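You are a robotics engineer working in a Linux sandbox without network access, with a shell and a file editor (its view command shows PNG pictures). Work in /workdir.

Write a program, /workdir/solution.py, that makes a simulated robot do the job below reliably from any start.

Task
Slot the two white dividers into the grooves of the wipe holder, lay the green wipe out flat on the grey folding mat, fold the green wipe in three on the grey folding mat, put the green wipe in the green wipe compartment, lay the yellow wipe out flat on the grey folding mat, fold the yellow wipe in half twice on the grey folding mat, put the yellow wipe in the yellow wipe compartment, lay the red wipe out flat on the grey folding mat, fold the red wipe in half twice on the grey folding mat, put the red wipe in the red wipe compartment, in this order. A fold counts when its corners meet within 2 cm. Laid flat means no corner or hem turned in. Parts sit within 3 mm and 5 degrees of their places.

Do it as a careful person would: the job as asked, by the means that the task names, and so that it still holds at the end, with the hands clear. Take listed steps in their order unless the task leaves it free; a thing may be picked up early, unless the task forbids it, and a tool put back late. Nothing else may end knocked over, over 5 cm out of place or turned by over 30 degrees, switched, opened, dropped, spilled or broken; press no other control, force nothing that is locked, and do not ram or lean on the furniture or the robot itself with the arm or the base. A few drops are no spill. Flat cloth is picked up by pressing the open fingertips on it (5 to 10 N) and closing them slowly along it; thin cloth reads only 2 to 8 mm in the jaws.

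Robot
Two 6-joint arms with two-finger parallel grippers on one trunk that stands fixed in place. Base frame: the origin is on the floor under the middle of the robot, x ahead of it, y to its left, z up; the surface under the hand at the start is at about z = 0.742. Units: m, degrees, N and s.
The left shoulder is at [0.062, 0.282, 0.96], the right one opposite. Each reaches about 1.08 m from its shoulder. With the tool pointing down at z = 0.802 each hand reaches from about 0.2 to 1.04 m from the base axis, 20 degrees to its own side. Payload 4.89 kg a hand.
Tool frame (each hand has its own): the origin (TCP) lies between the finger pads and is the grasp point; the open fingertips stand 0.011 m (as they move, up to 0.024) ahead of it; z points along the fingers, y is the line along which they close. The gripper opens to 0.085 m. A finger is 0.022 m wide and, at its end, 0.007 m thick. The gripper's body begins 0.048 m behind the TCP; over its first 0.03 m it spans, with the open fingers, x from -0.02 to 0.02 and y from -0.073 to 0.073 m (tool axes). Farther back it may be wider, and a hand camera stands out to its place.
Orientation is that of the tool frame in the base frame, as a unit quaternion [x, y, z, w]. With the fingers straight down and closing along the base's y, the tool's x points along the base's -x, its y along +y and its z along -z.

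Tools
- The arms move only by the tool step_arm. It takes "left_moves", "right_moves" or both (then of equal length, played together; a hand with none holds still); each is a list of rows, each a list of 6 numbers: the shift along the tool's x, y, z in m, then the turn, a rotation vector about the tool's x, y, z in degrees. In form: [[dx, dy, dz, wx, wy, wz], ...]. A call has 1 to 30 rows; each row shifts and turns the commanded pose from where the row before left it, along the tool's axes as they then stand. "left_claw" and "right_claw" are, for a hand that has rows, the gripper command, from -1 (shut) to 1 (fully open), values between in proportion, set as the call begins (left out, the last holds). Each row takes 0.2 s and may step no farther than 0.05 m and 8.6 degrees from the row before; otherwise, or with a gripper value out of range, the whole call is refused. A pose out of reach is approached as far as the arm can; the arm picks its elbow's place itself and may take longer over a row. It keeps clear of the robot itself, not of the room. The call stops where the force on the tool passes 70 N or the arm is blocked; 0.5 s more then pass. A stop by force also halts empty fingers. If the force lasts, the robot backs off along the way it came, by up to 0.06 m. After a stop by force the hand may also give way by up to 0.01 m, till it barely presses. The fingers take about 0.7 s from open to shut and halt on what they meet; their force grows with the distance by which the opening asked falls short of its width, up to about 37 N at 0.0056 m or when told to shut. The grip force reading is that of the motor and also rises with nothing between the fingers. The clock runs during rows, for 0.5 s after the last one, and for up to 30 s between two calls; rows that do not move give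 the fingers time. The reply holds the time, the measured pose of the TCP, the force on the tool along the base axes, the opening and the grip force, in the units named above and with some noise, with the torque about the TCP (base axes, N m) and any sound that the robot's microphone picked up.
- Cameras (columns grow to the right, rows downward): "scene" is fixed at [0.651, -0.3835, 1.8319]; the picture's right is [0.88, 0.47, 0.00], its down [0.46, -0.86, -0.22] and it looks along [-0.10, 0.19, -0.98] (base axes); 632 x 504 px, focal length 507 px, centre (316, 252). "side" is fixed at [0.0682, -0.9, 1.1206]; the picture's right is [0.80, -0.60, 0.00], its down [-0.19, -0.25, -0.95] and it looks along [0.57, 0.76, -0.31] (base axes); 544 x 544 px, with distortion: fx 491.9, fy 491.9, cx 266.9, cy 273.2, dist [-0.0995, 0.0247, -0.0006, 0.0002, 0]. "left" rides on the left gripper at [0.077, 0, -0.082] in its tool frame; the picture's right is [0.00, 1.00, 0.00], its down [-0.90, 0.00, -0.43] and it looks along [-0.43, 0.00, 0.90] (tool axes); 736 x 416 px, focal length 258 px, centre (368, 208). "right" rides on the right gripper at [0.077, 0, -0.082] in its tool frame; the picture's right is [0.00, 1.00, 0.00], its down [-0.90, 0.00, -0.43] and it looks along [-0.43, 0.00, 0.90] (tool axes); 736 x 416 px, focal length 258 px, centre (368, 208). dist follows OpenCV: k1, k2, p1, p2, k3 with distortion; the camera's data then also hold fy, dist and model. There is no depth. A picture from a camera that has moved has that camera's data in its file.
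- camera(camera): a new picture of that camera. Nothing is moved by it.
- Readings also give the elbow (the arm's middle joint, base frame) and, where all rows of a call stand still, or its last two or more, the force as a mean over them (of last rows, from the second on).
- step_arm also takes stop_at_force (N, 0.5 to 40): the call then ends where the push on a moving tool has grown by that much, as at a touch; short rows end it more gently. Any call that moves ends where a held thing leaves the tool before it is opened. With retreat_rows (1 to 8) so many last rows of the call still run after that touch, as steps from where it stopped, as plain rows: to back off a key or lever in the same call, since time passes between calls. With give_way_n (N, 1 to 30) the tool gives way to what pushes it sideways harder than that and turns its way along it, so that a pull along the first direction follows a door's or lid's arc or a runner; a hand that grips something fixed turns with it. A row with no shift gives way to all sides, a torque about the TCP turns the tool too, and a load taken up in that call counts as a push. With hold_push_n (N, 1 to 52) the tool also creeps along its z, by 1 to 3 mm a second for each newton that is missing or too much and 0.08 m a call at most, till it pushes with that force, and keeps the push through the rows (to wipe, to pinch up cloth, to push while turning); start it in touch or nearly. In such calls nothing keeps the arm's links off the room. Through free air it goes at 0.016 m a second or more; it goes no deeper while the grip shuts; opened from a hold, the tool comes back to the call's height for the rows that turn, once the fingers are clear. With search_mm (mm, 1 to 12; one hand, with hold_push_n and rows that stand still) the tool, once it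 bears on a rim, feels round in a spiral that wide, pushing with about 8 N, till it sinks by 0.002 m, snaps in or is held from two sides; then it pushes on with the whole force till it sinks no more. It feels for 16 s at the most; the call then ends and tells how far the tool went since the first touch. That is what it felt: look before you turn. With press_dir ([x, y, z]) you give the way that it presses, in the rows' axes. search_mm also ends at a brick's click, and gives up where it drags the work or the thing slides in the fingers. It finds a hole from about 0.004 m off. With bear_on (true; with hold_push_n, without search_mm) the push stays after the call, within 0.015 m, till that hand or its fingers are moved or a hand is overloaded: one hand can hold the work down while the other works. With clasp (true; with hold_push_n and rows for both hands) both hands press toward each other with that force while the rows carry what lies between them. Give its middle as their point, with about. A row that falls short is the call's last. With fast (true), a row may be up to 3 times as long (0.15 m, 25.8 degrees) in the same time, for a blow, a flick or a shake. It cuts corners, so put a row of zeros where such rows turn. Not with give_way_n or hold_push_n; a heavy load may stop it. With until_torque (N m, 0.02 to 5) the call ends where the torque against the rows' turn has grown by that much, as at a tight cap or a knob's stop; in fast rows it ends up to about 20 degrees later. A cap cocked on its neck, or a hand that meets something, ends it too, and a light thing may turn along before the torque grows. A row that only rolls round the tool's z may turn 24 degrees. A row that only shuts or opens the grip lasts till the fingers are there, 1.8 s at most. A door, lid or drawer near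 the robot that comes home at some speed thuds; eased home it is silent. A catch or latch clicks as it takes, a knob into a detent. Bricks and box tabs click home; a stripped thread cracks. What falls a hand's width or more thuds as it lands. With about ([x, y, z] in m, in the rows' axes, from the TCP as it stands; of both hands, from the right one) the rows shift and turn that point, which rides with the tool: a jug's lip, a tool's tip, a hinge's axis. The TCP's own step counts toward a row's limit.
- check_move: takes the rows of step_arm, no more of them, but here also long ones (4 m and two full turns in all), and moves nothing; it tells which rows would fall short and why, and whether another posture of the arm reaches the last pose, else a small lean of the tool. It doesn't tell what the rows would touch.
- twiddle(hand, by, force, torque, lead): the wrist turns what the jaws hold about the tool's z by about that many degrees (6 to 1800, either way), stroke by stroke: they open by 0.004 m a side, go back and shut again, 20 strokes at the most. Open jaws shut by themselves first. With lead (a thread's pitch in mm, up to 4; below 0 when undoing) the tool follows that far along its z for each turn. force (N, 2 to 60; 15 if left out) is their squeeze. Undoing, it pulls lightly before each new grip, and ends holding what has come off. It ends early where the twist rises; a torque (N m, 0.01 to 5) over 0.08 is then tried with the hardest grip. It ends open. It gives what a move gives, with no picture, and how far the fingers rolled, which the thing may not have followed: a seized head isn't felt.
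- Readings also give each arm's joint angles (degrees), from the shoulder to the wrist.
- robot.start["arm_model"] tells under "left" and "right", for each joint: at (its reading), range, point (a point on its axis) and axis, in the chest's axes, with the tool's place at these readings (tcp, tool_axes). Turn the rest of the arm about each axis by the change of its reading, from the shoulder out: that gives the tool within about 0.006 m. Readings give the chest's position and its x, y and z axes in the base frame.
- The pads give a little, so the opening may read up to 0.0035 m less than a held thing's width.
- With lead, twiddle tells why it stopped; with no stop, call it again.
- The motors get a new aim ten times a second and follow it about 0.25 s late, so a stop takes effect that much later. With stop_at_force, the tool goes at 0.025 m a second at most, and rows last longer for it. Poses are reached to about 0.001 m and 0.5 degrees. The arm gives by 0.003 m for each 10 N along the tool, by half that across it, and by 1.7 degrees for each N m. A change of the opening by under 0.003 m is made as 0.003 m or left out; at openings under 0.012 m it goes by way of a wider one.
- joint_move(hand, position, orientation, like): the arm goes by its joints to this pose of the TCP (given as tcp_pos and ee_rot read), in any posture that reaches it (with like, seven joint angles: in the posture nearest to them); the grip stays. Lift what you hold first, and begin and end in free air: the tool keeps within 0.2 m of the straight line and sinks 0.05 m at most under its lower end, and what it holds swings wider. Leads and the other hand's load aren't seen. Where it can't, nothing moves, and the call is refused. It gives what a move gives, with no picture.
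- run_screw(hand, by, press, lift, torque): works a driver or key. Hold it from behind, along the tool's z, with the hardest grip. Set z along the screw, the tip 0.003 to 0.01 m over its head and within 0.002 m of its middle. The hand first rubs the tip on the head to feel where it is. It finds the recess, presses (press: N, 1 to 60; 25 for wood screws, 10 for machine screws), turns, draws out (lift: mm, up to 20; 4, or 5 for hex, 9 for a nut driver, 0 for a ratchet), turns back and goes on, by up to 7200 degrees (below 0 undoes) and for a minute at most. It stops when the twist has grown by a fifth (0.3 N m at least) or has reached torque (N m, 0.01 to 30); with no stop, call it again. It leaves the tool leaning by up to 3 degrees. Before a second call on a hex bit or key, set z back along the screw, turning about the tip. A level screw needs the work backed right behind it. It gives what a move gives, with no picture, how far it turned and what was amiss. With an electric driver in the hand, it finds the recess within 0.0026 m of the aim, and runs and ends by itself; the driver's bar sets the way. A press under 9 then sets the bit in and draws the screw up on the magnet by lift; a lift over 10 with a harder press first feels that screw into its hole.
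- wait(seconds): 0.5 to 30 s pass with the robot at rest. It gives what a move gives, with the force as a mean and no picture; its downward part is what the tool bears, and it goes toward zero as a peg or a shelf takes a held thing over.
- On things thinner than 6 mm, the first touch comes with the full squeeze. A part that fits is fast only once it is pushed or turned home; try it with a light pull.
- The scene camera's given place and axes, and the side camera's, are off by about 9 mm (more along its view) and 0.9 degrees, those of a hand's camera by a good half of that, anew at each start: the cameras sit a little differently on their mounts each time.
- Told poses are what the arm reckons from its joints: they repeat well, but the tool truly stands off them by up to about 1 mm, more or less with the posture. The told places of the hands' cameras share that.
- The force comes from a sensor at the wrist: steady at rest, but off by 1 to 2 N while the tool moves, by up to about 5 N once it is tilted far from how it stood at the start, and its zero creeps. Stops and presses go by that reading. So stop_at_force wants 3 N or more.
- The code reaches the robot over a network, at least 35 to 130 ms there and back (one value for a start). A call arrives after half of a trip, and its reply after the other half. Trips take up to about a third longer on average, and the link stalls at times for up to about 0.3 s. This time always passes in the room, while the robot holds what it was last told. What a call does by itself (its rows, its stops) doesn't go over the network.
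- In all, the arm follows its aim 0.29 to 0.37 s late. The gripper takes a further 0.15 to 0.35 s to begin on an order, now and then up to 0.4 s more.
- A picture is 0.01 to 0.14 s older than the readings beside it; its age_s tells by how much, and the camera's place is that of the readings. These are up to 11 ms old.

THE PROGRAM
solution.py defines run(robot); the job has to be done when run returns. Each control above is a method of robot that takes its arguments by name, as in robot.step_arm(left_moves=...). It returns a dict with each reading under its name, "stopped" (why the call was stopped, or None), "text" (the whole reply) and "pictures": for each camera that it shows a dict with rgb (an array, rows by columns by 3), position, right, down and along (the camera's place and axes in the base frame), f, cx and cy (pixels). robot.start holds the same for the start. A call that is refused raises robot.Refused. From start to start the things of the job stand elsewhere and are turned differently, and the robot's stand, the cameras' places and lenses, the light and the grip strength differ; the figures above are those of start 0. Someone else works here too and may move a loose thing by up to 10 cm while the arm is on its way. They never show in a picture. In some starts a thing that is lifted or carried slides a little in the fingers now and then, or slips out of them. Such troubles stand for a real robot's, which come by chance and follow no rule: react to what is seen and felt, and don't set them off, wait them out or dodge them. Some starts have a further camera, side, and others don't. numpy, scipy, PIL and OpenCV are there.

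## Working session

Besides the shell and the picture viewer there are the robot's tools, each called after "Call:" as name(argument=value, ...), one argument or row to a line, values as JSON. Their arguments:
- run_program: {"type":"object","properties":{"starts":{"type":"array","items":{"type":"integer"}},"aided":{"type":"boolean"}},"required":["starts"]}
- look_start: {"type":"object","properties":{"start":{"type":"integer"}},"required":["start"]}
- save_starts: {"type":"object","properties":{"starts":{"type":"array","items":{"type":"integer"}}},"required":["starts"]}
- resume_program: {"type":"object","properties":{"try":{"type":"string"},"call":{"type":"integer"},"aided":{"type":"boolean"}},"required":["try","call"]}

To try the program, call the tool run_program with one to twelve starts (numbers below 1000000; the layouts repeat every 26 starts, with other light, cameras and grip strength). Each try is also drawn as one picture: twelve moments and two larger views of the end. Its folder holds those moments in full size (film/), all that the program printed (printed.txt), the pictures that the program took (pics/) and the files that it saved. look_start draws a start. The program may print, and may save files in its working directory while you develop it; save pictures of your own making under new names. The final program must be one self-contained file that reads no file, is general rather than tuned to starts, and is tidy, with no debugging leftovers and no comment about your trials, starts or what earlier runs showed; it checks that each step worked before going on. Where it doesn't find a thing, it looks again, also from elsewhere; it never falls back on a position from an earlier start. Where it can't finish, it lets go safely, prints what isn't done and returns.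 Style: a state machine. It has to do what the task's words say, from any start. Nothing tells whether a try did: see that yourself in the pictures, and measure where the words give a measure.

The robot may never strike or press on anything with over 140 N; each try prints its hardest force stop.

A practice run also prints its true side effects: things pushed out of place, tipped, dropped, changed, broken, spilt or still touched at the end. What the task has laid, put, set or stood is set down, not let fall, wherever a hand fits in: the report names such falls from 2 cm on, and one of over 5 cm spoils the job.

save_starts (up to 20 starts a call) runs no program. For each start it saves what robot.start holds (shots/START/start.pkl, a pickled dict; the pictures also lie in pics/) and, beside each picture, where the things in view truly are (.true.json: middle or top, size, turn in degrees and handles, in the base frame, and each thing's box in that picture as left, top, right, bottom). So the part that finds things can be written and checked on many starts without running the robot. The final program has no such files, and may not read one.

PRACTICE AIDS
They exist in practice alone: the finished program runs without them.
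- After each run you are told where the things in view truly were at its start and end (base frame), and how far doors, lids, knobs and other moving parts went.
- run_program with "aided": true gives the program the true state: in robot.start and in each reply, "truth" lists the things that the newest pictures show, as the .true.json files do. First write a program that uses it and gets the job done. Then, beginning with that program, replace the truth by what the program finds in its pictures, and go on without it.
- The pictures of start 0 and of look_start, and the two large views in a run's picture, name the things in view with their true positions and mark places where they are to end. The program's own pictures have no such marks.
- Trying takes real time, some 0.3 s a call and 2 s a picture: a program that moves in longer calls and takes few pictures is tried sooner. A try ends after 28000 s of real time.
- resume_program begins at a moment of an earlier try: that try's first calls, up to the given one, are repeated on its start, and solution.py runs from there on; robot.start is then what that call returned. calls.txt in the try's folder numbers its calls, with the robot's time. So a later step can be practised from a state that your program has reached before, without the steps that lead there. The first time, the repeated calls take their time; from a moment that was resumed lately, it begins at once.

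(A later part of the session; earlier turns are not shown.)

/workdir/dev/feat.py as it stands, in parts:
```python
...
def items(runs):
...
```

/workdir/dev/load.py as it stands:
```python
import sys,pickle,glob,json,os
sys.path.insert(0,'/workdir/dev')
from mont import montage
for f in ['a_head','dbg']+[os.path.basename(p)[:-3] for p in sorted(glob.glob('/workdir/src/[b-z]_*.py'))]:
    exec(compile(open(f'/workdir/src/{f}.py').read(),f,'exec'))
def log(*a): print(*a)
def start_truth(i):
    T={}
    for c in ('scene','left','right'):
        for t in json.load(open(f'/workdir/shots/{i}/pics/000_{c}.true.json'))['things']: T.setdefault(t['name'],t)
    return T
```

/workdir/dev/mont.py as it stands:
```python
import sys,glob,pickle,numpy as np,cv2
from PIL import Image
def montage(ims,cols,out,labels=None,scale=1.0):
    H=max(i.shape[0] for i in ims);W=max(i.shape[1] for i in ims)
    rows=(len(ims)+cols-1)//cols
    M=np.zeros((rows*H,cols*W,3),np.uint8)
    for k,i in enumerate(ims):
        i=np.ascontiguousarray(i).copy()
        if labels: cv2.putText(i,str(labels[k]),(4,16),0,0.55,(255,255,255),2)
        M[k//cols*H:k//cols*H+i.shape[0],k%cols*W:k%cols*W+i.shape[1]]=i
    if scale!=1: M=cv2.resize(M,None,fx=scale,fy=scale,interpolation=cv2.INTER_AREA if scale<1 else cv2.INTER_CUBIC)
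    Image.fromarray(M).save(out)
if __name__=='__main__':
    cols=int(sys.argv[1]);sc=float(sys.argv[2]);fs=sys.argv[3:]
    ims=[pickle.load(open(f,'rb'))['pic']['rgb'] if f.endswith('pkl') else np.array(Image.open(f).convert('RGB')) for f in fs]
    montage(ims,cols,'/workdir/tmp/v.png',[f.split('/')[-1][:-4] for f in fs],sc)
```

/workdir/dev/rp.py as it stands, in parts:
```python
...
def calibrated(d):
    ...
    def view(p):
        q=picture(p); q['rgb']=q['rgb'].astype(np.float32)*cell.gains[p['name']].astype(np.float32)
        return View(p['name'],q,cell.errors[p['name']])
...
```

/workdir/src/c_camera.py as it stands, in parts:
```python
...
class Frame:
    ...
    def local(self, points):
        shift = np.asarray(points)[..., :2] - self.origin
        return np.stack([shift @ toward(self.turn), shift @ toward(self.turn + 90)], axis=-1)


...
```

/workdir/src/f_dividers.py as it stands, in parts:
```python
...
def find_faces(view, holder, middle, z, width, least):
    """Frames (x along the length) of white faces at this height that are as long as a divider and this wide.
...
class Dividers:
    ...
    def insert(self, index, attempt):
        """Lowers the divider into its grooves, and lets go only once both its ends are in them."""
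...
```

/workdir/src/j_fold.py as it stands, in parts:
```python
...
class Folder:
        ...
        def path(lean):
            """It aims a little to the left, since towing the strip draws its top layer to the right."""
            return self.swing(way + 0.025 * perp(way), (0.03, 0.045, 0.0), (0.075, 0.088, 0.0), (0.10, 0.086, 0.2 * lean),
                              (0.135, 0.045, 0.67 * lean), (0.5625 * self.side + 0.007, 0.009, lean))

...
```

```bash
cd /workdir; cat src/f_dividers.py; cat src/a_head.py | sed -n 1,60p
```

```text
# ---------------------------------------------------------------- dividers

DIVIDER_LENGTH, DIVIDER_THICKNESS, DIVIDER_HEIGHT = 0.164, 0.004, 0.056
SEATED_TOP = 0.800
RACKED_TOP = 0.808
TOPS = (RACKED_TOP, SEATED_TOP, 0.7965)     # of a divider that stands in the rack, in the holder, on the table
GRIP_Z = RIM_Z + 0.002      # of the fingertips on a standing divider
SLOTS = (0.086, -0.086)     # their middles along the line of the grooves
AIMS = ((0.0, 0.0), (0.0, 0.0), (0.002, 0.0), (-0.002, 0.0), (0.0, 0.0015), (0.0, -0.0015))     # off a slot, attempt by attempt
SEARCH_PLACES = ((0.1, 0.0), (-0.03, 0.33), (0.0, -0.03), (0.1, 0.15))       # in the holder's frame


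def whiteness(rgb):
    """High on white, low on wood, on black and on coloured things."""
    return 2 * rgb.min(axis=-1) - rgb.max(axis=-1)


def on_walls(holder, points):
    """Which points lie on the holder's outer walls or on its middle wall."""
    local = holder.local(points)
    outer = (np.abs(local - HOLDER_MIDDLE) - HOLDER_HALF).max(axis=-1) + 0.002
    return (np.abs(outer) < 0.004) | ((outer < 0) & (local[..., 0] < 0.0) & (np.abs(local[..., 1]) < 0.004))


def find_faces(view, holder, middle, z, width, least):
    """Frames (x along the length) of white faces at this height that are as long as a divider and this wide.
    A face counts where at least that share of its border is brighter inside than outside."""
    top = TopView(view, middle, 0.24, z, 0.0015)
    white = whiteness(top.rgb) * ~on_walls(holder, view.on_plane(view.project(top.grid), RIM_Z))
    level = np.percentile(top.rgb.max(axis=2)[top.seen], 60)
    slope = np.array(np.gradient(ndimage.gaussian_filter(np.maximum(white / level, 0.7), 0.8))) * ~grown(~top.seen, 4)
    slope /= np.sqrt((slope ** 2).sum(axis=0) + 0.025 ** 2)
    bulge = -(np.gradient(slope[0], axis=0) + np.gradient(slope[1], axis=1)).astype(np.float32)
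    size = np.array([DIVIDER_LENGTH, width]) / top.cell
    offsets, turns = np.dstack(np.meshgrid(*[np.arange(-60, 61)] * 2)), np.arange(0.0, 180.0, 2.0)
    shapes = (np.clip(0.5 - (np.abs(Frame(np.zeros(2), turn).local(offsets)) - size / 2).max(axis=-1), 0, 1) for turn in turns)
    scores = np.array([cv2.filter2D(bulge, -1, shape, borderType=cv2.BORDER_CONSTANT) for shape in shapes]) / (2 * size.sum())
    best, frames = scores.max(axis=0), []
    while best.max() > least:
        row, column = np.unravel_index(best.argmax(), best.shape)
        frames.append(Frame(top.to_table((column, row)), turns[scores[:, row, column].argmax()]))
        P.setdefault('scores', []).append(best.max())  #DBG
        best[top.covered_by(frames[-1], (0.12, width / 2 + 0.007))] = 0.0
    return frames


def trace_sides(view, frame, z):
    """The line of a divider's top edge, exactly, from a picture taken straight above it; or None."""
    image = whiteness(view.rgb)
    along = np.linspace(-0.065, 0.065, 27)
    for reach in (0.008, 0.003):
        sides = []
        for sign in (-1, 1):
            points = frame.place(np.c_[along, np.full_like(along, sign * DIVIDER_THICKNESS / 2)])
            inward = np.tile(frame.direction((0.0, -sign)), (len(along), 1))
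            pixels, found = find_edges(view, image, points, inward, z, reach, 18)
            sides.append((frame.local(view.on_plane(pixels, z)), found))
        (right, on_right), (left, on_left) = sides
        found = on_right & on_left & (np.abs(left[:, 1] - right[:, 1] - DIVIDER_THICKNESS) < 0.0025)
        if found.sum() < 10:
            return None
        slope, offset = np.polyfit(*((right + left)[found] / 2).T, 1)
        frame = Frame(frame.place((0.0, offset)), frame.turn + np.degrees(slope))
    return frame


def trace_divider(view, frame):
    """The same, with the frame's origin midway between the ends, and the height that their distance tells; or None."""
    frame = trace_sides(view, frame, RACKED_TOP)
    if frame is None:
        return None
    ends = np.array([(-1.0, 0.0), (1.0, 0.0)])
    thin_lines = cv2.morphologyEx(whiteness(view.rgb), cv2.MORPH_TOPHAT, np.ones((1, 13), np.uint8))
    pixels, found = find_edges(view, thin_lines, frame.place(ends * DIVIDER_LENGTH / 2), frame.direction(-ends), RACKED_TOP, 0.018, 12)
    top = min(TOPS, key=lambda z: abs(dist(*view.on_plane(pixels, z)) - DIVIDER_LENGTH))
    first, last = view.on_plane(pixels, top)[:, :2]
    log('trace_divider', frame, found, top, dist(first, last))  #DBG
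    if not found.all() or abs(dist(first, last) - DIVIDER_LENGTH) > 0.007:
        return None
    return Frame((first + last) / 2, heading(last - first) % 360), top


class Dividers:
    """Takes dividers from where they stand and slots them into the holder, with the right hand."""
    HAND = "right"
    OPENING = 0.026

    def __init__(self, cell):
        self.cell, self.arms = cell, cell.arms
        self.taken_from = None  # the pose in which the hand took what it holds
        self.depth = 0.0        # of the fingertips below the divider's top edge

    def slot(self, index):
        return Frame(self.cell.holder.place((0.0, SLOTS[index])), self.cell.holder.turn + 90)

    def look_down_on(self, frame, z):
        """A picture from straight above the length of a divider."""
        pose = Pose(at(frame.place((0.008, 0.0)), z + 0.135), frame.turn)
        self.cell.travel({self.HAND: self.arms.within_reach(self.HAND, pose, spare=0.002)})
        return self.cell.look(self.HAND)

    def search(self, places, z, width, least):
        """Rough frames of dividers' faces, view by view; those nearest to the grooves come first."""
        cell, holder = self.cell, self.cell.holder
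        for place in holder.place(places):
            view = cell.look_at(self.HAND, place, 0.41, holder.turn + 90)
            frames = find_faces(view, holder, place, z, width, least)
            log('faces', width, [(holder.local(f.origin).round(3).tolist(), f.turn) for f in frames], np.round(P.pop('scores', []), 2))  #DBG
            yield from sorted(frames, key=lambda frame: abs(holder.local(frame.origin)[0]))

    def locate(self, index):
        """The top edge of a divider that stands anywhere but in the slots before this one, and its height."""
        for frame in self.search(SEARCH_PLACES, 0.804, DIVIDER_THICKNESS + 0.001, 0.7):
            if not any(np.all(np.abs(self.slot(k).local(frame.origin)) < (0.05, 0.006)) for k in range(index)):
                traced = trace_divider(self.look_down_on(frame, RACKED_TOP), frame)
                if traced:
                    return traced
        raise StepFailed("no standing divider was found")

    def carry(self, path, **options):
        stopped = self.arms.move({self.HAND: path}, **options)
        log('DIV', self.arms.opening(self.HAND), [(t['centre'], t['yaw'], t['tilt']) for t in self.arms.reading.get('truth') or [] if t['name'] == 'white divider'])  #DBG
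        if self.arms.opening(self.HAND) < 0.001:
            raise StepFailed("the divider slipped from the fingers")
        return stopped

    def grasp(self, pose, opening):
        hand, arms = self.HAND, self.arms
        self.cell.travel(self.cell.make_room({hand: pose.at_height(max(pose.pos[2] + 0.03, SEATED_TOP + 0.05))}), opening=opening)
        if arms.move({hand: pose}, stop_at_force=8):
            raise StepFailed("the fingers met something above the divider")
        arms.grip([hand], 0.0)
        self.taken_from = pose

    def release(self, opening=OPENING):
        self.taken_from = None
        self.arms.grip([self.HAND], opening)

    def pick(self, frame, top):
        self.grasp(Pose.with_tip(at(frame.origin, GRIP_Z), frame.turn), self.OPENING)
        self.depth = top - GRIP_Z
        self.carry(self.taken_from.raised(RACKED_TOP + DIVIDER_HEIGHT + 0.004 - top), step=0.015)

    def insert(self, index, attempt):
        """Lowers the divider into its grooves, and lets go only once both its ends are in them."""
        hand, arms, slot = self.HAND, self.arms, self.slot(index)
        seated = Pose.with_tip(at(slot.place(AIMS[attempt % len(AIMS)]), SEATED_TOP - self.depth), slot.turn)
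        self.carry([seated.shifted(at(slot.direction((0.0, -0.03)), 0.066)), seated.raised(0.052)], step=0.03, ease=2)
        self.carry(seated.raised(-0.006), stop_at_force=8)
        if arms.aim[hand].pos[2] > seated.pos[2] + 0.011:
            raise StepFailed("the divider does not enter its grooves")
        arms.grip([hand], None, rest=3, hold_push_n=15)
        self.release()
        arms.move({hand: seated.raised(0.06)})

    def is_seated(self, index):
        """Looks whether a divider stands in the slot, then presses both its ends home and feels their height."""
        hand, arms, slot = self.HAND, self.arms, self.slot(index)
        found = trace_sides(self.look_down_on(slot, SEATED_TOP), slot, SEATED_TOP)
        log('seated', found and slot.local(found.origin), [(self.cell.holder.local(np.array(t['centre'])).round(3).tolist(), t['centre'][2], t['yaw'], t['tilt']) for t in TRUTH.get('white divider', [])])  #DBG
        if not found or abs(slot.local(found.origin)[1]) > 0.003 or abs(wrap(found.turn - slot.turn)) > 2.5:
            return False
        heights = []
        for along in (-0.055, 0.055):
            top = Pose.with_tip(at(slot.place((along, FINGER / 2)), SEATED_TOP), slot.turn)
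            arms.move({hand: top.raised(0.03)}, opening=0.0)
            arms.move({hand: top.raised(-0.008)}, stop_at_force=12)
            heights.append(arms.measured(hand).tip[2])
            arms.move({hand: top.raised(0.03)})
        log('HEIGHTS', np.round(heights, 4))  #DBG
        return np.abs(np.subtract(heights, SEATED_TOP)).max() < 0.003

    def find_fallen(self):
        """A rough frame of a divider that lies flat, or None."""
        return next(self.search(SEARCH_PLACES[:2], FLOOR_Z + DIVIDER_THICKNESS, DIVIDER_HEIGHT, 0.58), None)

    def free_end(self, frame):
        """The frame, with its x pointing away from an end that has room for a finger on each side; or None."""
        holder = self.cell.holder
        if np.any(np.abs(holder.local(frame.origin) - HOLDER_MIDDLE) > HOLDER_HALF):
            return frame
        for turned in (frame, Frame(frame.origin, frame.turn - 180)):
            beside = holder.local(turned.place(((-0.05, -0.054), (-0.05, 0.054)))) - LABELS["green"]
            if np.all(np.abs(beside) < COMPARTMENT_HALF["green"]):
                return turned
        return None

    def draw_clear(self, frame):
        """Feels how high a fallen divider lies, and drags it clear of the walls. Gives its frame and that height."""
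        cell, hand, arms, opening = self.cell, self.HAND, self.arms, 0.08
        for _ in range(5):
            pose = Pose.with_tip(at(frame.origin, MAT_Z - 0.02), frame.turn - 90)
            cell.travel({hand: pose.at_height(SEATED_TOP + 0.03)}, opening=opening)
            arms.move({hand: pose}, stop_at_force=4)
            top = arms.measured(hand).tip[2] + tip_shortfall(opening)
            hemmed_in = self.free_end(frame) is None
            if hemmed_in:
                middle = cell.holder.place((LABELS["green"][0], cell.holder.local(frame.origin)[1] / 2))
                frame, top = Frame(middle, cell.holder.turn + 90), FLOOR_Z + DIVIDER_THICKNESS
                arms.move({hand: Pose(at(middle, arms.aim[hand].pos[2]), frame.turn - 90)}, step=0.01, hold_push_n=8)
            view = cell.look_at(hand, frame.origin, 0.30, frame.turn - 90)
            frames = find_faces(view, cell.holder, frame.origin, top, DIVIDER_HEIGHT, 0.58)
            log('fallen', round(top, 4), [(cell.holder.local(f.origin).round(3).tolist(), f.turn) for f in frames], np.round(P.pop('scores', []), 2), [(cell.holder.local(np.array(t['centre'])).round(3).tolist(), t['centre'][2], t['yaw'], t['tilt']) for t in TRUTH.get('white divider', [])])  #DBG
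            if not frames:
                break
            frame = frames[0]
            if not hemmed_in and self.free_end(frame):
                return self.free_end(frame), top
        raise StepFailed("the fallen divider could not be drawn clear")

    def stand_up(self, frame):
        """The right hand lifts a fallen divider by its long edges; the left takes it by its faces and stands it on the mat."""
        cell, arms, mat = self.cell, self.arms, self.cell.mat
        frame, top = self.draw_clear(frame)
        tip_z = top - DIVIDER_THICKNESS - 0.001 - tip_shortfall(DIVIDER_HEIGHT)
        self.grasp(Pose.with_tip(at(frame.place((-0.05, 0.0)), tip_z), frame.turn), 0.07)
        if abs(arms.opening("right") - DIVIDER_HEIGHT) > 0.005:
            raise StepFailed("the fingers did not catch the fallen divider")
        offer = Pose.with_tip((0.5, -0.1, TRAVEL_Z), 90.0, (45.0, 0.0))
        take = Pose.with_tip(offer.tip + (0.0, 0.1, 0.0) - 0.006 * offer.axes[:, 2], -90.0, (-45.0, 0.0))
        back = -take.axes[:, 2]
        self.carry([self.taken_from.at_height(TRAVEL_Z), offer], step=0.03, ease=2)
        cell.travel({"left": take.shifted(0.05 * back)}, opening=self.OPENING)
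        if arms.move({"left": take.shifted(0.004 * back)}, stop_at_force=6):
            raise StepFailed("the left hand met the divider's edge")
        arms.grip(["left"], 0.0)
        if not 0.001 < arms.opening("left") < 0.008:
            raise StepFailed("the left hand did not catch the divider")
        self.release(0.075)
        arms.move({"right": offer.shifted(-0.05 * offer.axes[:, 2])})
        cell.travel({"right": cell.parked("right")})
        stood = Pose.with_tip(at(mat.place((-0.08, 0.05)), MAT_Z + DIVIDER_HEIGHT / 2 + 0.004), mat.turn - 90)
        arms.move({"left": [stood.at_height(TRAVEL_Z), stood.raised(0.02)]}, step=0.03, ease=2)
        arms.move({"left": stood.raised(-0.01)}, stop_at_force=5)
        arms.grip(["left"], self.OPENING)
        arms.move({"left": stood.raised(0.06)})
        log('STOOD', [(t['centre'], t['yaw'], t['tilt']) for t in arms.reading.get('truth') or [] if t['name'] == 'white divider'])  #DBG

    def let_go(self):
        """Frees the hands after a mishap. A divider that is still held goes back where it was taken."""
        hand, arms = self.HAND, self.arms
        if arms.opening("left") < self.OPENING:
            arms.grip(["left"], 0.04)
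        self.cell.travel({"left": self.cell.parked("left")})
        if self.taken_from and arms.opening(hand) > 0.001:
            above = self.taken_from.at_height(TRAVEL_Z)
            arms.move({hand: [arms.aim[hand].at_height(TRAVEL_Z), above, self.taken_from.raised(0.05)]}, step=0.03)
            arms.move({hand: self.taken_from.raised(-0.004)}, stop_at_force=12)
        self.release(arms.opening(hand) + 0.02)

"""Slots two dividers into a wipe holder, then flattens, folds and stows three wipes."""
from collections import Counter
from dataclasses import dataclass, replace
from enum import Enum, auto

import cv2
import numpy as np
from scipy import ndimage
from scipy.optimize import least_squares
from scipy.spatial.transform import Rotation

HANDS = ("left", "right")
SIDE = {"left": 1.0, "right": -1.0}
OTHER = {"left": "right", "right": "left"}
UP = np.array([0.0, 0.0, 1.0])


class StepFailed(Exception):
    """A step did not give the result that it should."""


def unit(v):
    v = np.asarray(v, float)
    return v / max(np.linalg.norm(v), 1e-9)


def dist(a, b):
    return float(np.linalg.norm(np.asarray(a) - np.asarray(b)))


def perp(v):
    return np.array([-v[1], v[0]])


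def cross(a, b):
    return a[0] * b[1] - a[1] * b[0]


def heading(v):
    return float(np.degrees(np.arctan2(v[1], v[0])))


def toward(degrees):
    return np.array([np.cos(np.radians(degrees)), np.sin(np.radians(degrees))])


def wrap(degrees, period=360.0):
    return (degrees + period / 2) % period - period / 2


def at(xy, z):
    return np.array([xy[0], xy[1], z], float)
```

```bash
cd /workdir; cat > dev/rp4.py <<'E'
import pickle,numpy as np,sys
R=pickle.load(open('tmp/story137.pkl','rb'))
f=lambda a:' '.join('%3.0f'%x for x in 1000*np.ravel(a))
g=lambda a:' '.join('%4.1f'%x for x in 1000*np.ravel(a))
for d,S in R.items():
    T=[p for p in S if p['kind']!='.']
    for i,p in enumerate(T):
        if 'excess' in p and (p['kind'] in 'qg' or p['kind']=='S' and T[i-1]['kind'] in 'qg'):
            nx=T[i+1] if i+1<len(T) else {'kind':'-'}
            print(d[-3:],p['call'],p['kind'],p['fcol'][0],'ex',f(p['excess']),'| bl',g(p['blunt']),'| dent',f(p['dent'].max()),'| sb',f(p['setback']),'' if p['sq'] else 'NSQ','->',nx['kind'],nx.get('col','')[:1])
E
python dev/rp4.py; grep -n "HOLDER_\|RIM_Z\|FLOOR_Z\|TRAVEL_Z\|MAT_Z =\|COMPARTMENT_HALF =\|LABELS =" src/[cde]_*.py | grep " = " | head; cat dev/e53.py; cat dev/one.py dev/plan.py
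```

```text
520 155 g g ex   8   6  13  10 | bl  3.7  1.5  3.2  5.6 | dent   1 | sb   0  -> S 
520 174 S g ex   7   1 -11  -4 | bl  1.0  5.2  9.6  2.1 | dent   2 | sb  16  -> I 
520 314 q y ex   5   7   6   5 | bl  1.3  4.0  2.0  0.7 | dent   1 | sb   0  -> S 
520 332 S y ex   4  -2   1   4 | bl  0.1  4.1  0.4 -0.5 | dent   2 | sb  17  -> I 
520 503 q y ex  14  -0   6   6 | bl  2.2  0.9  1.9 -0.2 | dent   1 | sb  17  -> I y
520 955 q y ex   8   6   8   5 | bl  3.6  1.2  2.4  1.9 | dent   1 | sb   0  -> S 
520 973 S y ex   0  -3   4   3 | bl  0.6  3.1  2.6  0.2 | dent   3 | sb   0  -> I 
520 1102 q r ex  14   7  12   6 | bl -0.2 10.4  6.0  3.9 | dent   3 | sb   0  -> I r
520 1199 q r ex  12   3   6   8 | bl  0.2  6.0  3.2  0.7 | dent   1 | sb   5  -> I r
520 1316 q r ex   8   2   7   4 | bl  1.7  8.9 -1.3  2.9 | dent   1 | sb  20  -> I r
520 1453 q r ex  11   4   5   6 | bl  2.0  3.5  1.7  1.7 | dent   1 | sb  22  -> I r
524 126 g g ex   8   5   9   1 | bl  5.7  0.9  5.2  1.1 | dent   1 | sb   0  -> S 
524 145 S g ex  23 -21  32  -0 | bl 41.1  9.1 -4.6  2.6 | dent  28 | sb   8  -> I 
524 341 g g ex   8   6   6   8 | bl  5.5  0.7  2.6  3.2 | dent   1 | sb  43  -> I g
524 443 g g ex  -1   4   8   4 | bl  1.6  2.4  1.1  9.3 | dent   1 | sb   8  -> S 
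524 462 S g ex   3   2 -10  -9 | bl  2.0  3.7  4.7 -1.5 | dent   2 | sb   4  -> I 
524 611 q y ex   1  -4   9   4 | bl  2.7  5.9  0.1  2.9 | dent   1 | sb   5  -> I y
524 811 q y ex  12  -4   7   2 | bl  6.3  9.1  4.8  0.5 | dent   2 | sb   8  -> I y
524 907 q y ex   4  -2   5   2 | bl  4.2  2.4  3.9  1.0 | dent   1 | sb  26  -> I y
524 1084 q y ex   6   0   5   9 | bl  3.0  3.6  6.0  0.5 | dent   1 | sb   0  -> S 
524 1102 S y ex  -5  -3   1   4 | bl -2.3  6.3  2.9 -0.5 | dent   3 | sb   6  -> I 
524 1168 q r ex   1   1   2   4 | bl  2.6  1.0  4.2  1.5 | dent   1 | sb   3  -> S 
524 1186 S r ex  -4  -5  -4   2 | bl  0.3  2.0  3.3 -2.6 | dent   2 | sb   0  -> - 
526 120 g g ex   7   5   7   5 | bl  3.4 -0.2  3.2  3.5 | dent   1 | sb   0  -> S 
526 139 S g ex   5   2 -16  -3 | bl -0.4  1.7  9.4 -2.1 | dent   3 | sb   0  -> I 
526 536 q y ex  -7  -2  10   2 | bl  0.7 -2.1  2.0  2.9 | dent   2 | sb   0  -> S 
526 554 S y ex -11  -4  -0   2 | bl -1.2  5.0  3.7 -2.4 | dent   2 | sb   5  -> I 
526 620 q r ex   2   0   6   3 | bl  3.1  2.5  2.3  2.2 | dent   1 | sb   0  -> S 
526 638 S r ex  -6  -4   1   6 | bl -1.3  6.5  2.6 -0.4 | dent   2 | sb   6  -> - 
528 122 g g ex   0  -4  13   9 | bl  7.8  1.8  0.4  4.8 | dent   3 | sb  10  -> S 
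528 141 S g ex   5   6   1 -25 | bl  4.5  3.5  7.7 12.1 | dent   5 | sb   8  -> I 
528 237 q y ex   3  -3   1   3 | bl  0.3  8.1  0.1  2.3 | dent   2 | sb  18  -> I y
528 425 q y ex   8  -3   4   1 | bl  1.6  2.5 -0.1  2.2 | dent   2 | sb   4  -> S 
528 443 S y ex  -4  -4   3   1 | bl  0.4  0.1  5.5  0.8 | dent   2 | sb   0  -> I 
528 529 q r ex   3  -6   7   1 | bl  4.5  0.3  1.2  1.6 | dent   1 | sb   0  -> S 
528 547 S r ex  -9  -9   2   1 | bl -0.1  2.5  2.6 -1.8 | dent   2 | sb   0  -> - 
530 175 g g ex  -4   1  12   5 | bl  2.1 -1.4  1.0  5.3 | dent   2 | sb   0  -> S 
530 194 S g ex  17  -5 -13   3 | bl  1.3 14.5 11.3 -0.1 | dent   3 | sb  16  -> I 
530 262 g g ex  -2   7  10  16 | bl  0.3  6.7  1.7 10.0 | dent   3 | sb  31  -> I g
530 327 g g ex   5   4   9  10 | bl  2.0  1.4  1.6  8.8 | dent   2 | sb  42  -> I g
530 479 g g ex   8  -8   7  12 | bl  5.7  4.6  5.4  1.6 | dent   3 | sb   6  -> S 
530 498 S g ex  -7   5  -3   1 | bl  2.7  2.6  3.2 -0.0 | dent   2 | sb   8  -> I 
530 627 q y ex  10  -6   7   0 | bl  4.3  0.6  4.0  3.1 | dent   1 | sb   0  -> S 
530 645 S y ex  15 -17  11  -4 | bl  2.5  1.6  1.4 -0.6 | dent   3 | sb   0  -> I 
532 141 g g ex  -7   2   6   1 | bl -0.2 -0.4 -2.0  6.7 | dent   3 | sb  11  -> S 
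532 160 S g ex   2  -8  -0  -9 | bl  2.4  3.8 -1.2  0.7 | dent   3 | sb  16  -> I 
532 355 q y ex   5   1   4   5 | bl  2.2  2.0  3.8  2.1 | dent   1 | sb   0  -> S 
532 373 S y ex  -5  -5   1   1 | bl  0.7  2.2  2.7  2.3 | dent   2 | sb   0  -> I 
532 545 q r ex  -1   0   8  -1 | bl  1.7  2.6  2.8  2.6 | dent   1 | sb  30  -> I r
532 630 q r ex  -1  -2   3   2 | bl  1.6  4.4  2.1  1.9 | dent   1 | sb   8  -> S 
532 648 S r ex  -6  -8   1   6 | bl  0.0  5.3  3.3  1.2 | dent   2 | sb  10  -> - 
534 168 g g ex   6   5   5   3 | bl  2.4  0.5  2.8  4.4 | dent   2 | sb  17  -> S 
534 187 S g ex   6   3 -28 -27 | bl  0.2  2.1  7.5 -4.0 | dent   1 | sb  17  -> I 
534 378 q y ex   7  -4   2   1 | bl  2.2  6.3  1.1  1.4 | dent   1 | sb   0  -> I y
534 464 q y ex   0  -2   5   0 | bl  4.2  1.7  1.7  2.2 | dent   1 | sb   0  -> S 
534 482 S y ex  -7 -14  -4   1 | bl  2.7  2.4  4.8 -1.9 | dent   6 | sb   2  -> I 
534 845 q y ex   4   4   3  -2 | bl  2.7  6.5  5.3  3.1 | dent   2 | sb   6  -> I y
536 237 g g ex   3 -11   6   7 | bl  3.2  0.7  5.2  5.9 | dent   2 | sb  16  -> S 
536 256 S g ex   5  -1 -10 -17 | bl  6.9  7.7  5.5  1.4 | dent   2 | sb  12  -> I 
536 362 q y ex   5 -11   6   1 | bl  5.2  4.2  1.2  4.7 | dent   1 | sb   0  -> S 
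536 380 S y ex  -6 -16  -1  -1 | bl -1.0  3.8  2.4 -5.1 | dent   3 | sb   9  -> I 
536 463 q r ex   0  -3   9   3 | bl  5.3  2.1  1.0  1.4 | dent   2 | sb   3  -> S 
536 481 S r ex   4  -5   3   3 | bl  5.0 17.3  2.5  3.0 | dent   2 | sb  18  -> I 
536 600 q r ex   3   1   8  -0 | bl  2.4  0.7  5.1  2.7 | dent   1 | sb   0  -> S 
536 618 S r ex  -0  -3  -2   8 | bl  1.3  5.5  7.1  5.6 | dent   2 | sb  19  -> I 
536 682 q r ex  10  -3   6   4 | bl  2.3  3.7  3.6  0.3 | dent   2 | sb   5  -> S 
536 700 S r ex  -0  -8   1   4 | bl  0.0  7.2  1.6 -2.2 | dent   4 | sb   5  -> I 
536 801 q r ex  14 -14   3  17 | bl  3.3 12.0  6.4 -0.4 | dent   2 | sb   0  -> I r
536 900 q r ex  19 -18   2  18 | bl  4.2 13.9  5.9  1.2 | dent   1 | sb  16  -> I r
536 992 q r ex  13  -3   2   6 | bl  4.3  8.1  3.2  1.9 | dent   1 | sb  13  -> I r
536 1109 q r ex  18  -8   5   3 | bl  2.1  3.2  1.7 -0.8 | dent   1 | sb  11  -> S 
536 1127 S r ex  16   2  -1   2 | bl  1.9  5.1  3.5 -0.2 | dent   1 | sb  12  -> I 
536 1315 q r ex   7  -2  10  -0 | bl  4.8  4.0  1.5  4.2 | dent   2 | sb   0  -> S 
536 1333 S r ex -11  -4   4   2 | bl  0.8  3.3  2.1  3.7 | dent   2 | sb   0  -> - 
538 122 g g ex   4  -0   9  -0 | bl  4.5  1.5 -2.0  5.0 | dent   2 | sb   2  -> S 
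538 141 S g ex  16  -4  -8 -19 | bl  4.4 16.4  3.6  6.4 | dent   3 | sb  16  -> I 
538 227 g g ex  -7  -5  15   7 | bl  1.8  3.6 -1.6 10.3 | dent   3 | sb   8  -> S 
538 246 S g ex  -1 -11  -7 -18 | bl  3.0  0.5 -6.4  0.6 | dent   3 | sb  10  -> I 
538 327 q y ex   2  -1   5   3 | bl  3.2  1.6  2.0  2.3 | dent   1 | sb   0  -> S 
538 345 S y ex -10  -7   3   7 | bl -1.8  4.1  3.2  0.8 | dent   4 | sb   5  -> I 
538 440 q r ex   5  -0   3   2 | bl  3.0  3.4  3.0  2.2 | dent   1 | sb   7  -> S 
538 458 S r ex  -8  -6  -5  12 | bl -1.4  6.6  4.5 -0.7 | dent   3 | sb  14  -> - 
540 126 g g ex  -6   2   5   3 | bl -0.4  1.4 -2.6  5.7 | dent   3 | sb  11  -> S 
540 145 S g ex   8  -6   0 -16 | bl  9.9  9.9 -6.3  7.5 | dent   5 | sb  16  -> I 
540 263 q y ex   4  -7   1   4 | bl  1.7  5.4  1.6  0.8 | dent   1 | sb   0  -> S 
540 281 S y ex  -8  -5  -1   5 | bl -0.9  5.2  5.8  5.0 | dent   2 | sb  18  -> I 
540 365 q y ex   2   1   3   7 | bl  2.9  1.9  5.1  1.8 | dent   1 | sb   0  -> S 
540 383 S y ex  -4  -6   1   4 | bl  0.5  3.4  2.4  0.9 | dent   2 | sb   0  -> I 
542 200 g g ex  -5  -5  20   5 | bl  5.3 -2.5 -0.7  7.0 | dent   2 | sb  11  -> I g
542 301 g g ex   8 -12   5   1 | bl  4.4  3.6 -1.0  1.4 | dent   3 | sb   0  -> S 
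542 320 S g ex -11   8  -6 -21 | bl  4.4 -1.5  4.4  6.8 | dent   3 | sb  14  -> I 
542 510 q y ex   4  -2   4   2 | bl  2.8  2.1  2.0  1.9 | dent   1 | sb   3  -> S 
542 528 S y ex  -8 -11   2   2 | bl -1.1  3.4  2.0 -0.2 | dent   3 | sb   4  -> I 
542 610 q r ex   2  -1   7   0 | bl  4.5 -0.9  2.1  3.2 | dent   1 | sb   2  -> S 
542 628 S r ex  -7  -6   1   2 | bl  0.7  2.2  2.4 -1.3 | dent   2 | sb   0  -> - 
src/c_camera.py:4:MAT_Z = 0.741
src/d_survey.py:5:FLOOR_Z = 0.7445
src/d_survey.py:6:RIM_Z = 0.780
src/d_survey.py:7:LABELS = {"red": (-0.091, -0.086), "yellow": (-0.091, 0.086), "green": (0.071, 0.0)}
src/d_survey.py:9:WALL_LABEL = np.array([(0.135, -0.073, 0.749), (0.135, 0.073, 0.749), (0.135, 0.073, RIM_Z), (0.135, -0.073, RIM_Z)])     # it is green
src/d_survey.py:10:COMPARTMENT_HALF = {"red": (0.084, 0.084), "yellow": (0.084, 0.084), "green": (0.064, 0.170)}
src/d_survey.py:11:HOLDER_MIDDLE = (-0.020, 0.0)
src/d_survey.py:12:HOLDER_HALF = (0.159, 0.174)
src/d_survey.py:61:    top = whole_table(view, FLOOR_Z)
src/d_survey.py:137:HOLDER_MARKS = Marks(LABELS.values(), LABEL_HALF, FLOOR_Z, 0.008, lambda rgb: rgb.min(axis=2), 25)

DROPS = {300: {0: (0.165, 0, 0)}, 301: {1: (0.06, 12, 0)}, 302: {0: (0.139, 0, 0), 1: (0.03, 0, 0)}, 303: {0: (0.125, 0, 0)},
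         304: {1: (0.005, 0, 0)}, 305: {0: (0.09, -15, 0)}, 306: {0: (0.07, 0, 0)}, 307: {1: (0.19, 0, 0)},
         308: {0: (0.03, -15, 0)}, 309: {0: (0.012, 0, 0)}, 310: {1: (0.135, 0, 8)}, 311: {1: (0.10, 8, -15)}}
_ins, _next = Dividers.insert, Job.next_thing
def _insert(D, n, attempt):
    drop = DROPS[start_number()].pop(n, None)
    if not drop: return _ins(D, n, attempt)
    arms, holder = D.arms, D.cell.holder
    x, lean, turn = drop
    here = arms.aim['right']; x0 = holder.local(here.pos)[0]; slot = D.slot(n)
    def pose(x):
        s = (x0 - x) / (x0 - 0.03)
        return Pose.with_tip(at(holder.place((x, min(s, 1) * SLOTS[n])), 0.835), slot.turn + turn, (lean, 0.0))
    arms.move({'right': pose(min(x + 0.02, x0))}, step=0.03)
    arms.move({'right': pose(x - 0.04)}, step=0.03, opening=0.02)
    arms.grip(['right'], 0.0)
    raise StepFailed('forced drop')
def _nt(self):
    if not self.slots: self.colours = []
    return _next(self)
Dividers.insert, Job.next_thing = _insert, _nt
_cs = Job.check_slot
def _c(self):
    if self.cell.arms.reading['t'] > 170: return State.DONE
    return _cs(self)
Job.check_slot = _c
run = guarded(run)

class OneJob(Job):
    forced = False
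    def next_thing(self):
        if not P.get('dividers'): self.slots = []
        P['colour'] = self.colours[0] if self.colours else None
        return Job.next_thing(self)
    def inspect_wipe(self):
        if self.cell.arms.reading['t'] > P.get('until', 1e9): return State.DONE
        return Job.inspect_wipe(self)
    def fold(self):
        if self.folder.attempts >= P.get('tries', 1) or self.cell.arms.reading['t'] > P.get('until', 1e9): return State.DONE
        return Job.fold(self)
    def check_fold(self):
        following = Job.check_fold(self)
        if P.get('force') == self.folds and not self.forced:
            self.forced = True
            raise StepFailed('forced')
        return following
    def stow(self):
        return Job.stow(self) if P.get('stow', True) else State.DONE
    def check_stowed(self):
        if P.get('force') == 'stowed' and not self.forced:
            self.forced = True
            log('OK?', self.folder.is_stowed(), 'forced')
            self.flattener.top_corner = self.folder.top_corner(stowed=True)
            return State.INSPECT_WIPE
        return Job.check_stowed(self)
def run(robot):
    k = start_number()
    job = OneJob(robot)
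    job.colours, extra = PLAN[k]
    P.update(extra)
    if P.get('swing'):
        job.cell.arms.swing('left', job.cell.parked('left')); log('SWING', job.cell.arms.aim['left'])
    job.run()
run = guarded(run)
_m = Folder.is_true
def _t(self, *a):
    ok = _m(self, *a); log('VERDICT', ok)
    return ok or P.get('lenient', False)
Folder.is_true = _t

_S = [(24,'red'),(27,'red'),(35,'red'),(49,'red'),(12,'yellow'),(13,'yellow'),(19,'yellow'),(21,'yellow'),(20,'yellow'),(7,'yellow'),(11,'yellow'),(4,'yellow')]
_V = [dict(bite=0.055, tug=0.0, rise=3.5, open=0.06), dict(bite=0.055, tug=0.006, rise=2.5, open=0.045), dict(bite=0.066, tug=0.0, rise=3.5, open=0.06)]
PLAN = {k: ([c], dict(until=230, snaps=True, lenient=True, tries=2, **_V[i % 3])) for i, (k, c) in enumerate(_S)}
```

```bash
cd /workdir; cat > dev/lean.py <<'E'
import sys
sys.path.insert(0,'/workdir/dev')
from rp import *
import load
def job(a):
    d,calls=a
    cell,L=calibrated(d); out=[]
    for p in L:
        if p['call'] in calls:
            v=cell.view(p); c=cell.holder.local(np.array(p['cam']['position']))
            for place in ((0.1,0.0),) if c[1]<0.15 else ((-0.03,0.33),):
              for z,w in ((0.768,0.018),(0.768,0.026),(0.768,0.034),(0.768,0.042),(0.768,0.05),(0.772,0.056)):
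                fr=find_faces(v,cell.holder,cell.holder.place(place),z,w,0.42)
                out.append(f"{d[-3:]} {p['call']} cam {c.round(2)} w{w} "+str([(cell.holder.local(f.origin).round(3).tolist(),f.turn,round(float(s),2)) for f,s in zip(fr,load.P.pop('scores',[]))][:3]))
    return out
from multiprocessing import Pool
cv2.setNumThreads(1)
cell,L=calibrated('/workdir/runs/137_start522'); print([(p['call'],os.path.basename(p['f'])) for p in L[10:19]])
c=[p['call'] for p in L if os.path.basename(p['f'])[:3] in ('056','059','066')]
cell,L=calibrated('/workdir/runs/137_start534'); c2=[p['call'] for p in L[7:8]]
for o in Pool(2).map(job,[('/workdir/runs/137_start522',[k]) for k in c]+[('/workdir/runs/137_start534',c2)],1): print('\n'.join(o))
E
time OMP_NUM_THREADS=1 python dev/lean.py
```

```text
[(34, '041_right.png'), (36, '043_right.png'), (45, '054_right.png'), (47, '056_right.png'), (49, '059_right.png'), (51, '061_right.png'), (53, '064_right.png'), (55, '066_right.png'), (57, '068_right.png')]
522 47 cam [ 0.1  -0.08] w0.018 [([0.178, 0.004], np.float64(90.0), 0.57), ([0.037, -0.031], np.float64(92.0), 0.5), ([-0.119, -0.084], np.float64(90.0), 0.5)]
522 47 cam [ 0.1  -0.08] w0.026 [([0.183, 0.004], np.float64(90.0), 0.69), ([-0.036, 0.098], np.float64(90.0), 0.45), ([-0.121, -0.084], np.float64(90.0), 0.44)]
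522 47 cam [ 0.1  -0.08] w0.034 [([0.186, 0.003], np.float64(90.0), 0.77), ([-0.037, -0.084], np.float64(90.0), 0.55), ([0.031, -0.129], np.float64(0.0), 0.45)]
522 47 cam [ 0.1  -0.08] w0.042 [([0.19, 0.003], np.float64(90.0), 0.68), ([-0.027, 0.096], np.float64(90.0), 0.59), ([0.031, -0.126], np.float64(0.0), 0.46)]
522 47 cam [ 0.1  -0.08] w0.05 [([-0.027, 0.098], np.float64(92.0), 0.55), ([0.031, -0.121], np.float64(0.0), 0.51), ([0.195, 0.003], np.float64(90.0), 0.5)]
522 47 cam [ 0.1  -0.08] w0.056 [([-0.137, 0.051], np.float64(90.0), 0.56), ([-0.136, -0.084], np.float64(88.0), 0.56), ([0.031, -0.117], np.float64(0.0), 0.5)]
522 49 cam [-0.03  0.25] w0.018 [([-0.183, 0.414], np.float64(90.0), 0.48), ([-0.183, 0.272], np.float64(90.0), 0.44)]
522 49 cam [-0.03  0.25] w0.026 [([-0.179, 0.272], np.float64(90.0), 0.45), ([-0.178, 0.414], np.float64(90.0), 0.44)]
522 49 cam [-0.03  0.25] w0.034 []
522 49 cam [-0.03  0.25] w0.042 []
522 49 cam [-0.03  0.25] w0.05 []
522 49 cam [-0.03  0.25] w0.056 [([-0.162, 0.287], np.float64(90.0), 0.42)]
522 55 cam [ 0.   -0.11] w0.018 [([0.184, 0.004], np.float64(90.0), 0.67), ([0.032, -0.052], np.float64(92.0), 0.51), ([0.102, 0.022], np.float64(92.0), 0.5)]
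522 55 cam [ 0.   -0.11] w0.026 [([0.187, 0.003], np.float64(90.0), 0.77), ([-0.041, 0.096], np.float64(90.0), 0.46), ([-0.129, 0.095], np.float64(90.0), 0.45)]
522 55 cam [ 0.   -0.11] w0.034 [([0.19, 0.003], np.float64(90.0), 0.75), ([-0.043, -0.075], np.float64(90.0), 0.54), ([0.026, -0.13], np.float64(0.0), 0.46)]
522 55 cam [ 0.   -0.11] w0.042 [([0.195, 0.003], np.float64(90.0), 0.49), ([0.026, -0.127], np.float64(0.0), 0.48), ([0.087, 0.053], np.float64(90.0), 0.44)]
522 55 cam [ 0.   -0.11] w0.05 [([0.026, -0.123], np.float64(0.0), 0.51), ([0.199, 0.003], np.float64(90.0), 0.47), ([0.082, 0.053], np.float64(90.0), 0.45)]
522 55 cam [ 0.   -0.11] w0.056 [([-0.026, 0.095], np.float64(90.0), 0.59), ([0.025, -0.12], np.float64(0.0), 0.54), ([0.201, 0.003], np.float64(90.0), 0.46)]
534 13 cam [ 0.1  -0.08] w0.018 [([-0.118, -0.084], np.float64(90.0), 0.52), ([0.038, -0.043], np.float64(92.0), 0.49), ([-0.119, 0.098], np.float64(90.0), 0.48)]
534 13 cam [ 0.1  -0.08] w0.026 [([0.101, -0.065], np.float64(90.0), 0.46), ([-0.121, -0.084], np.float64(90.0), 0.46), ([-0.126, 0.053], np.float64(90.0), 0.46)]
534 13 cam [ 0.1  -0.08] w0.034 [([-0.125, -0.084], np.float64(90.0), 0.66), ([-0.126, 0.098], np.float64(90.0), 0.63), ([-0.035, -0.084], np.float64(90.0), 0.57)]
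534 13 cam [ 0.1  -0.08] w0.042 [([-0.13, -0.084], np.float64(90.0), 0.63), ([-0.131, 0.096], np.float64(90.0), 0.6), ([0.032, -0.126], np.float64(0.0), 0.49)]
534 13 cam [ 0.1  -0.08] w0.05 [([-0.133, -0.084], np.float64(90.0), 0.61), ([-0.134, 0.098], np.float64(90.0), 0.58), ([0.032, -0.121], np.float64(0.0), 0.52)]
534 13 cam [ 0.1  -0.08] w0.056 [([0.21, 0.007], np.float64(90.0), 0.71), ([0.032, -0.117], np.float64(0.0), 0.53), ([-0.135, 0.053], np.float64(90.0), 0.49)]
real	0m5.807s
user	0m10.130s
sys	0m0.761s
```

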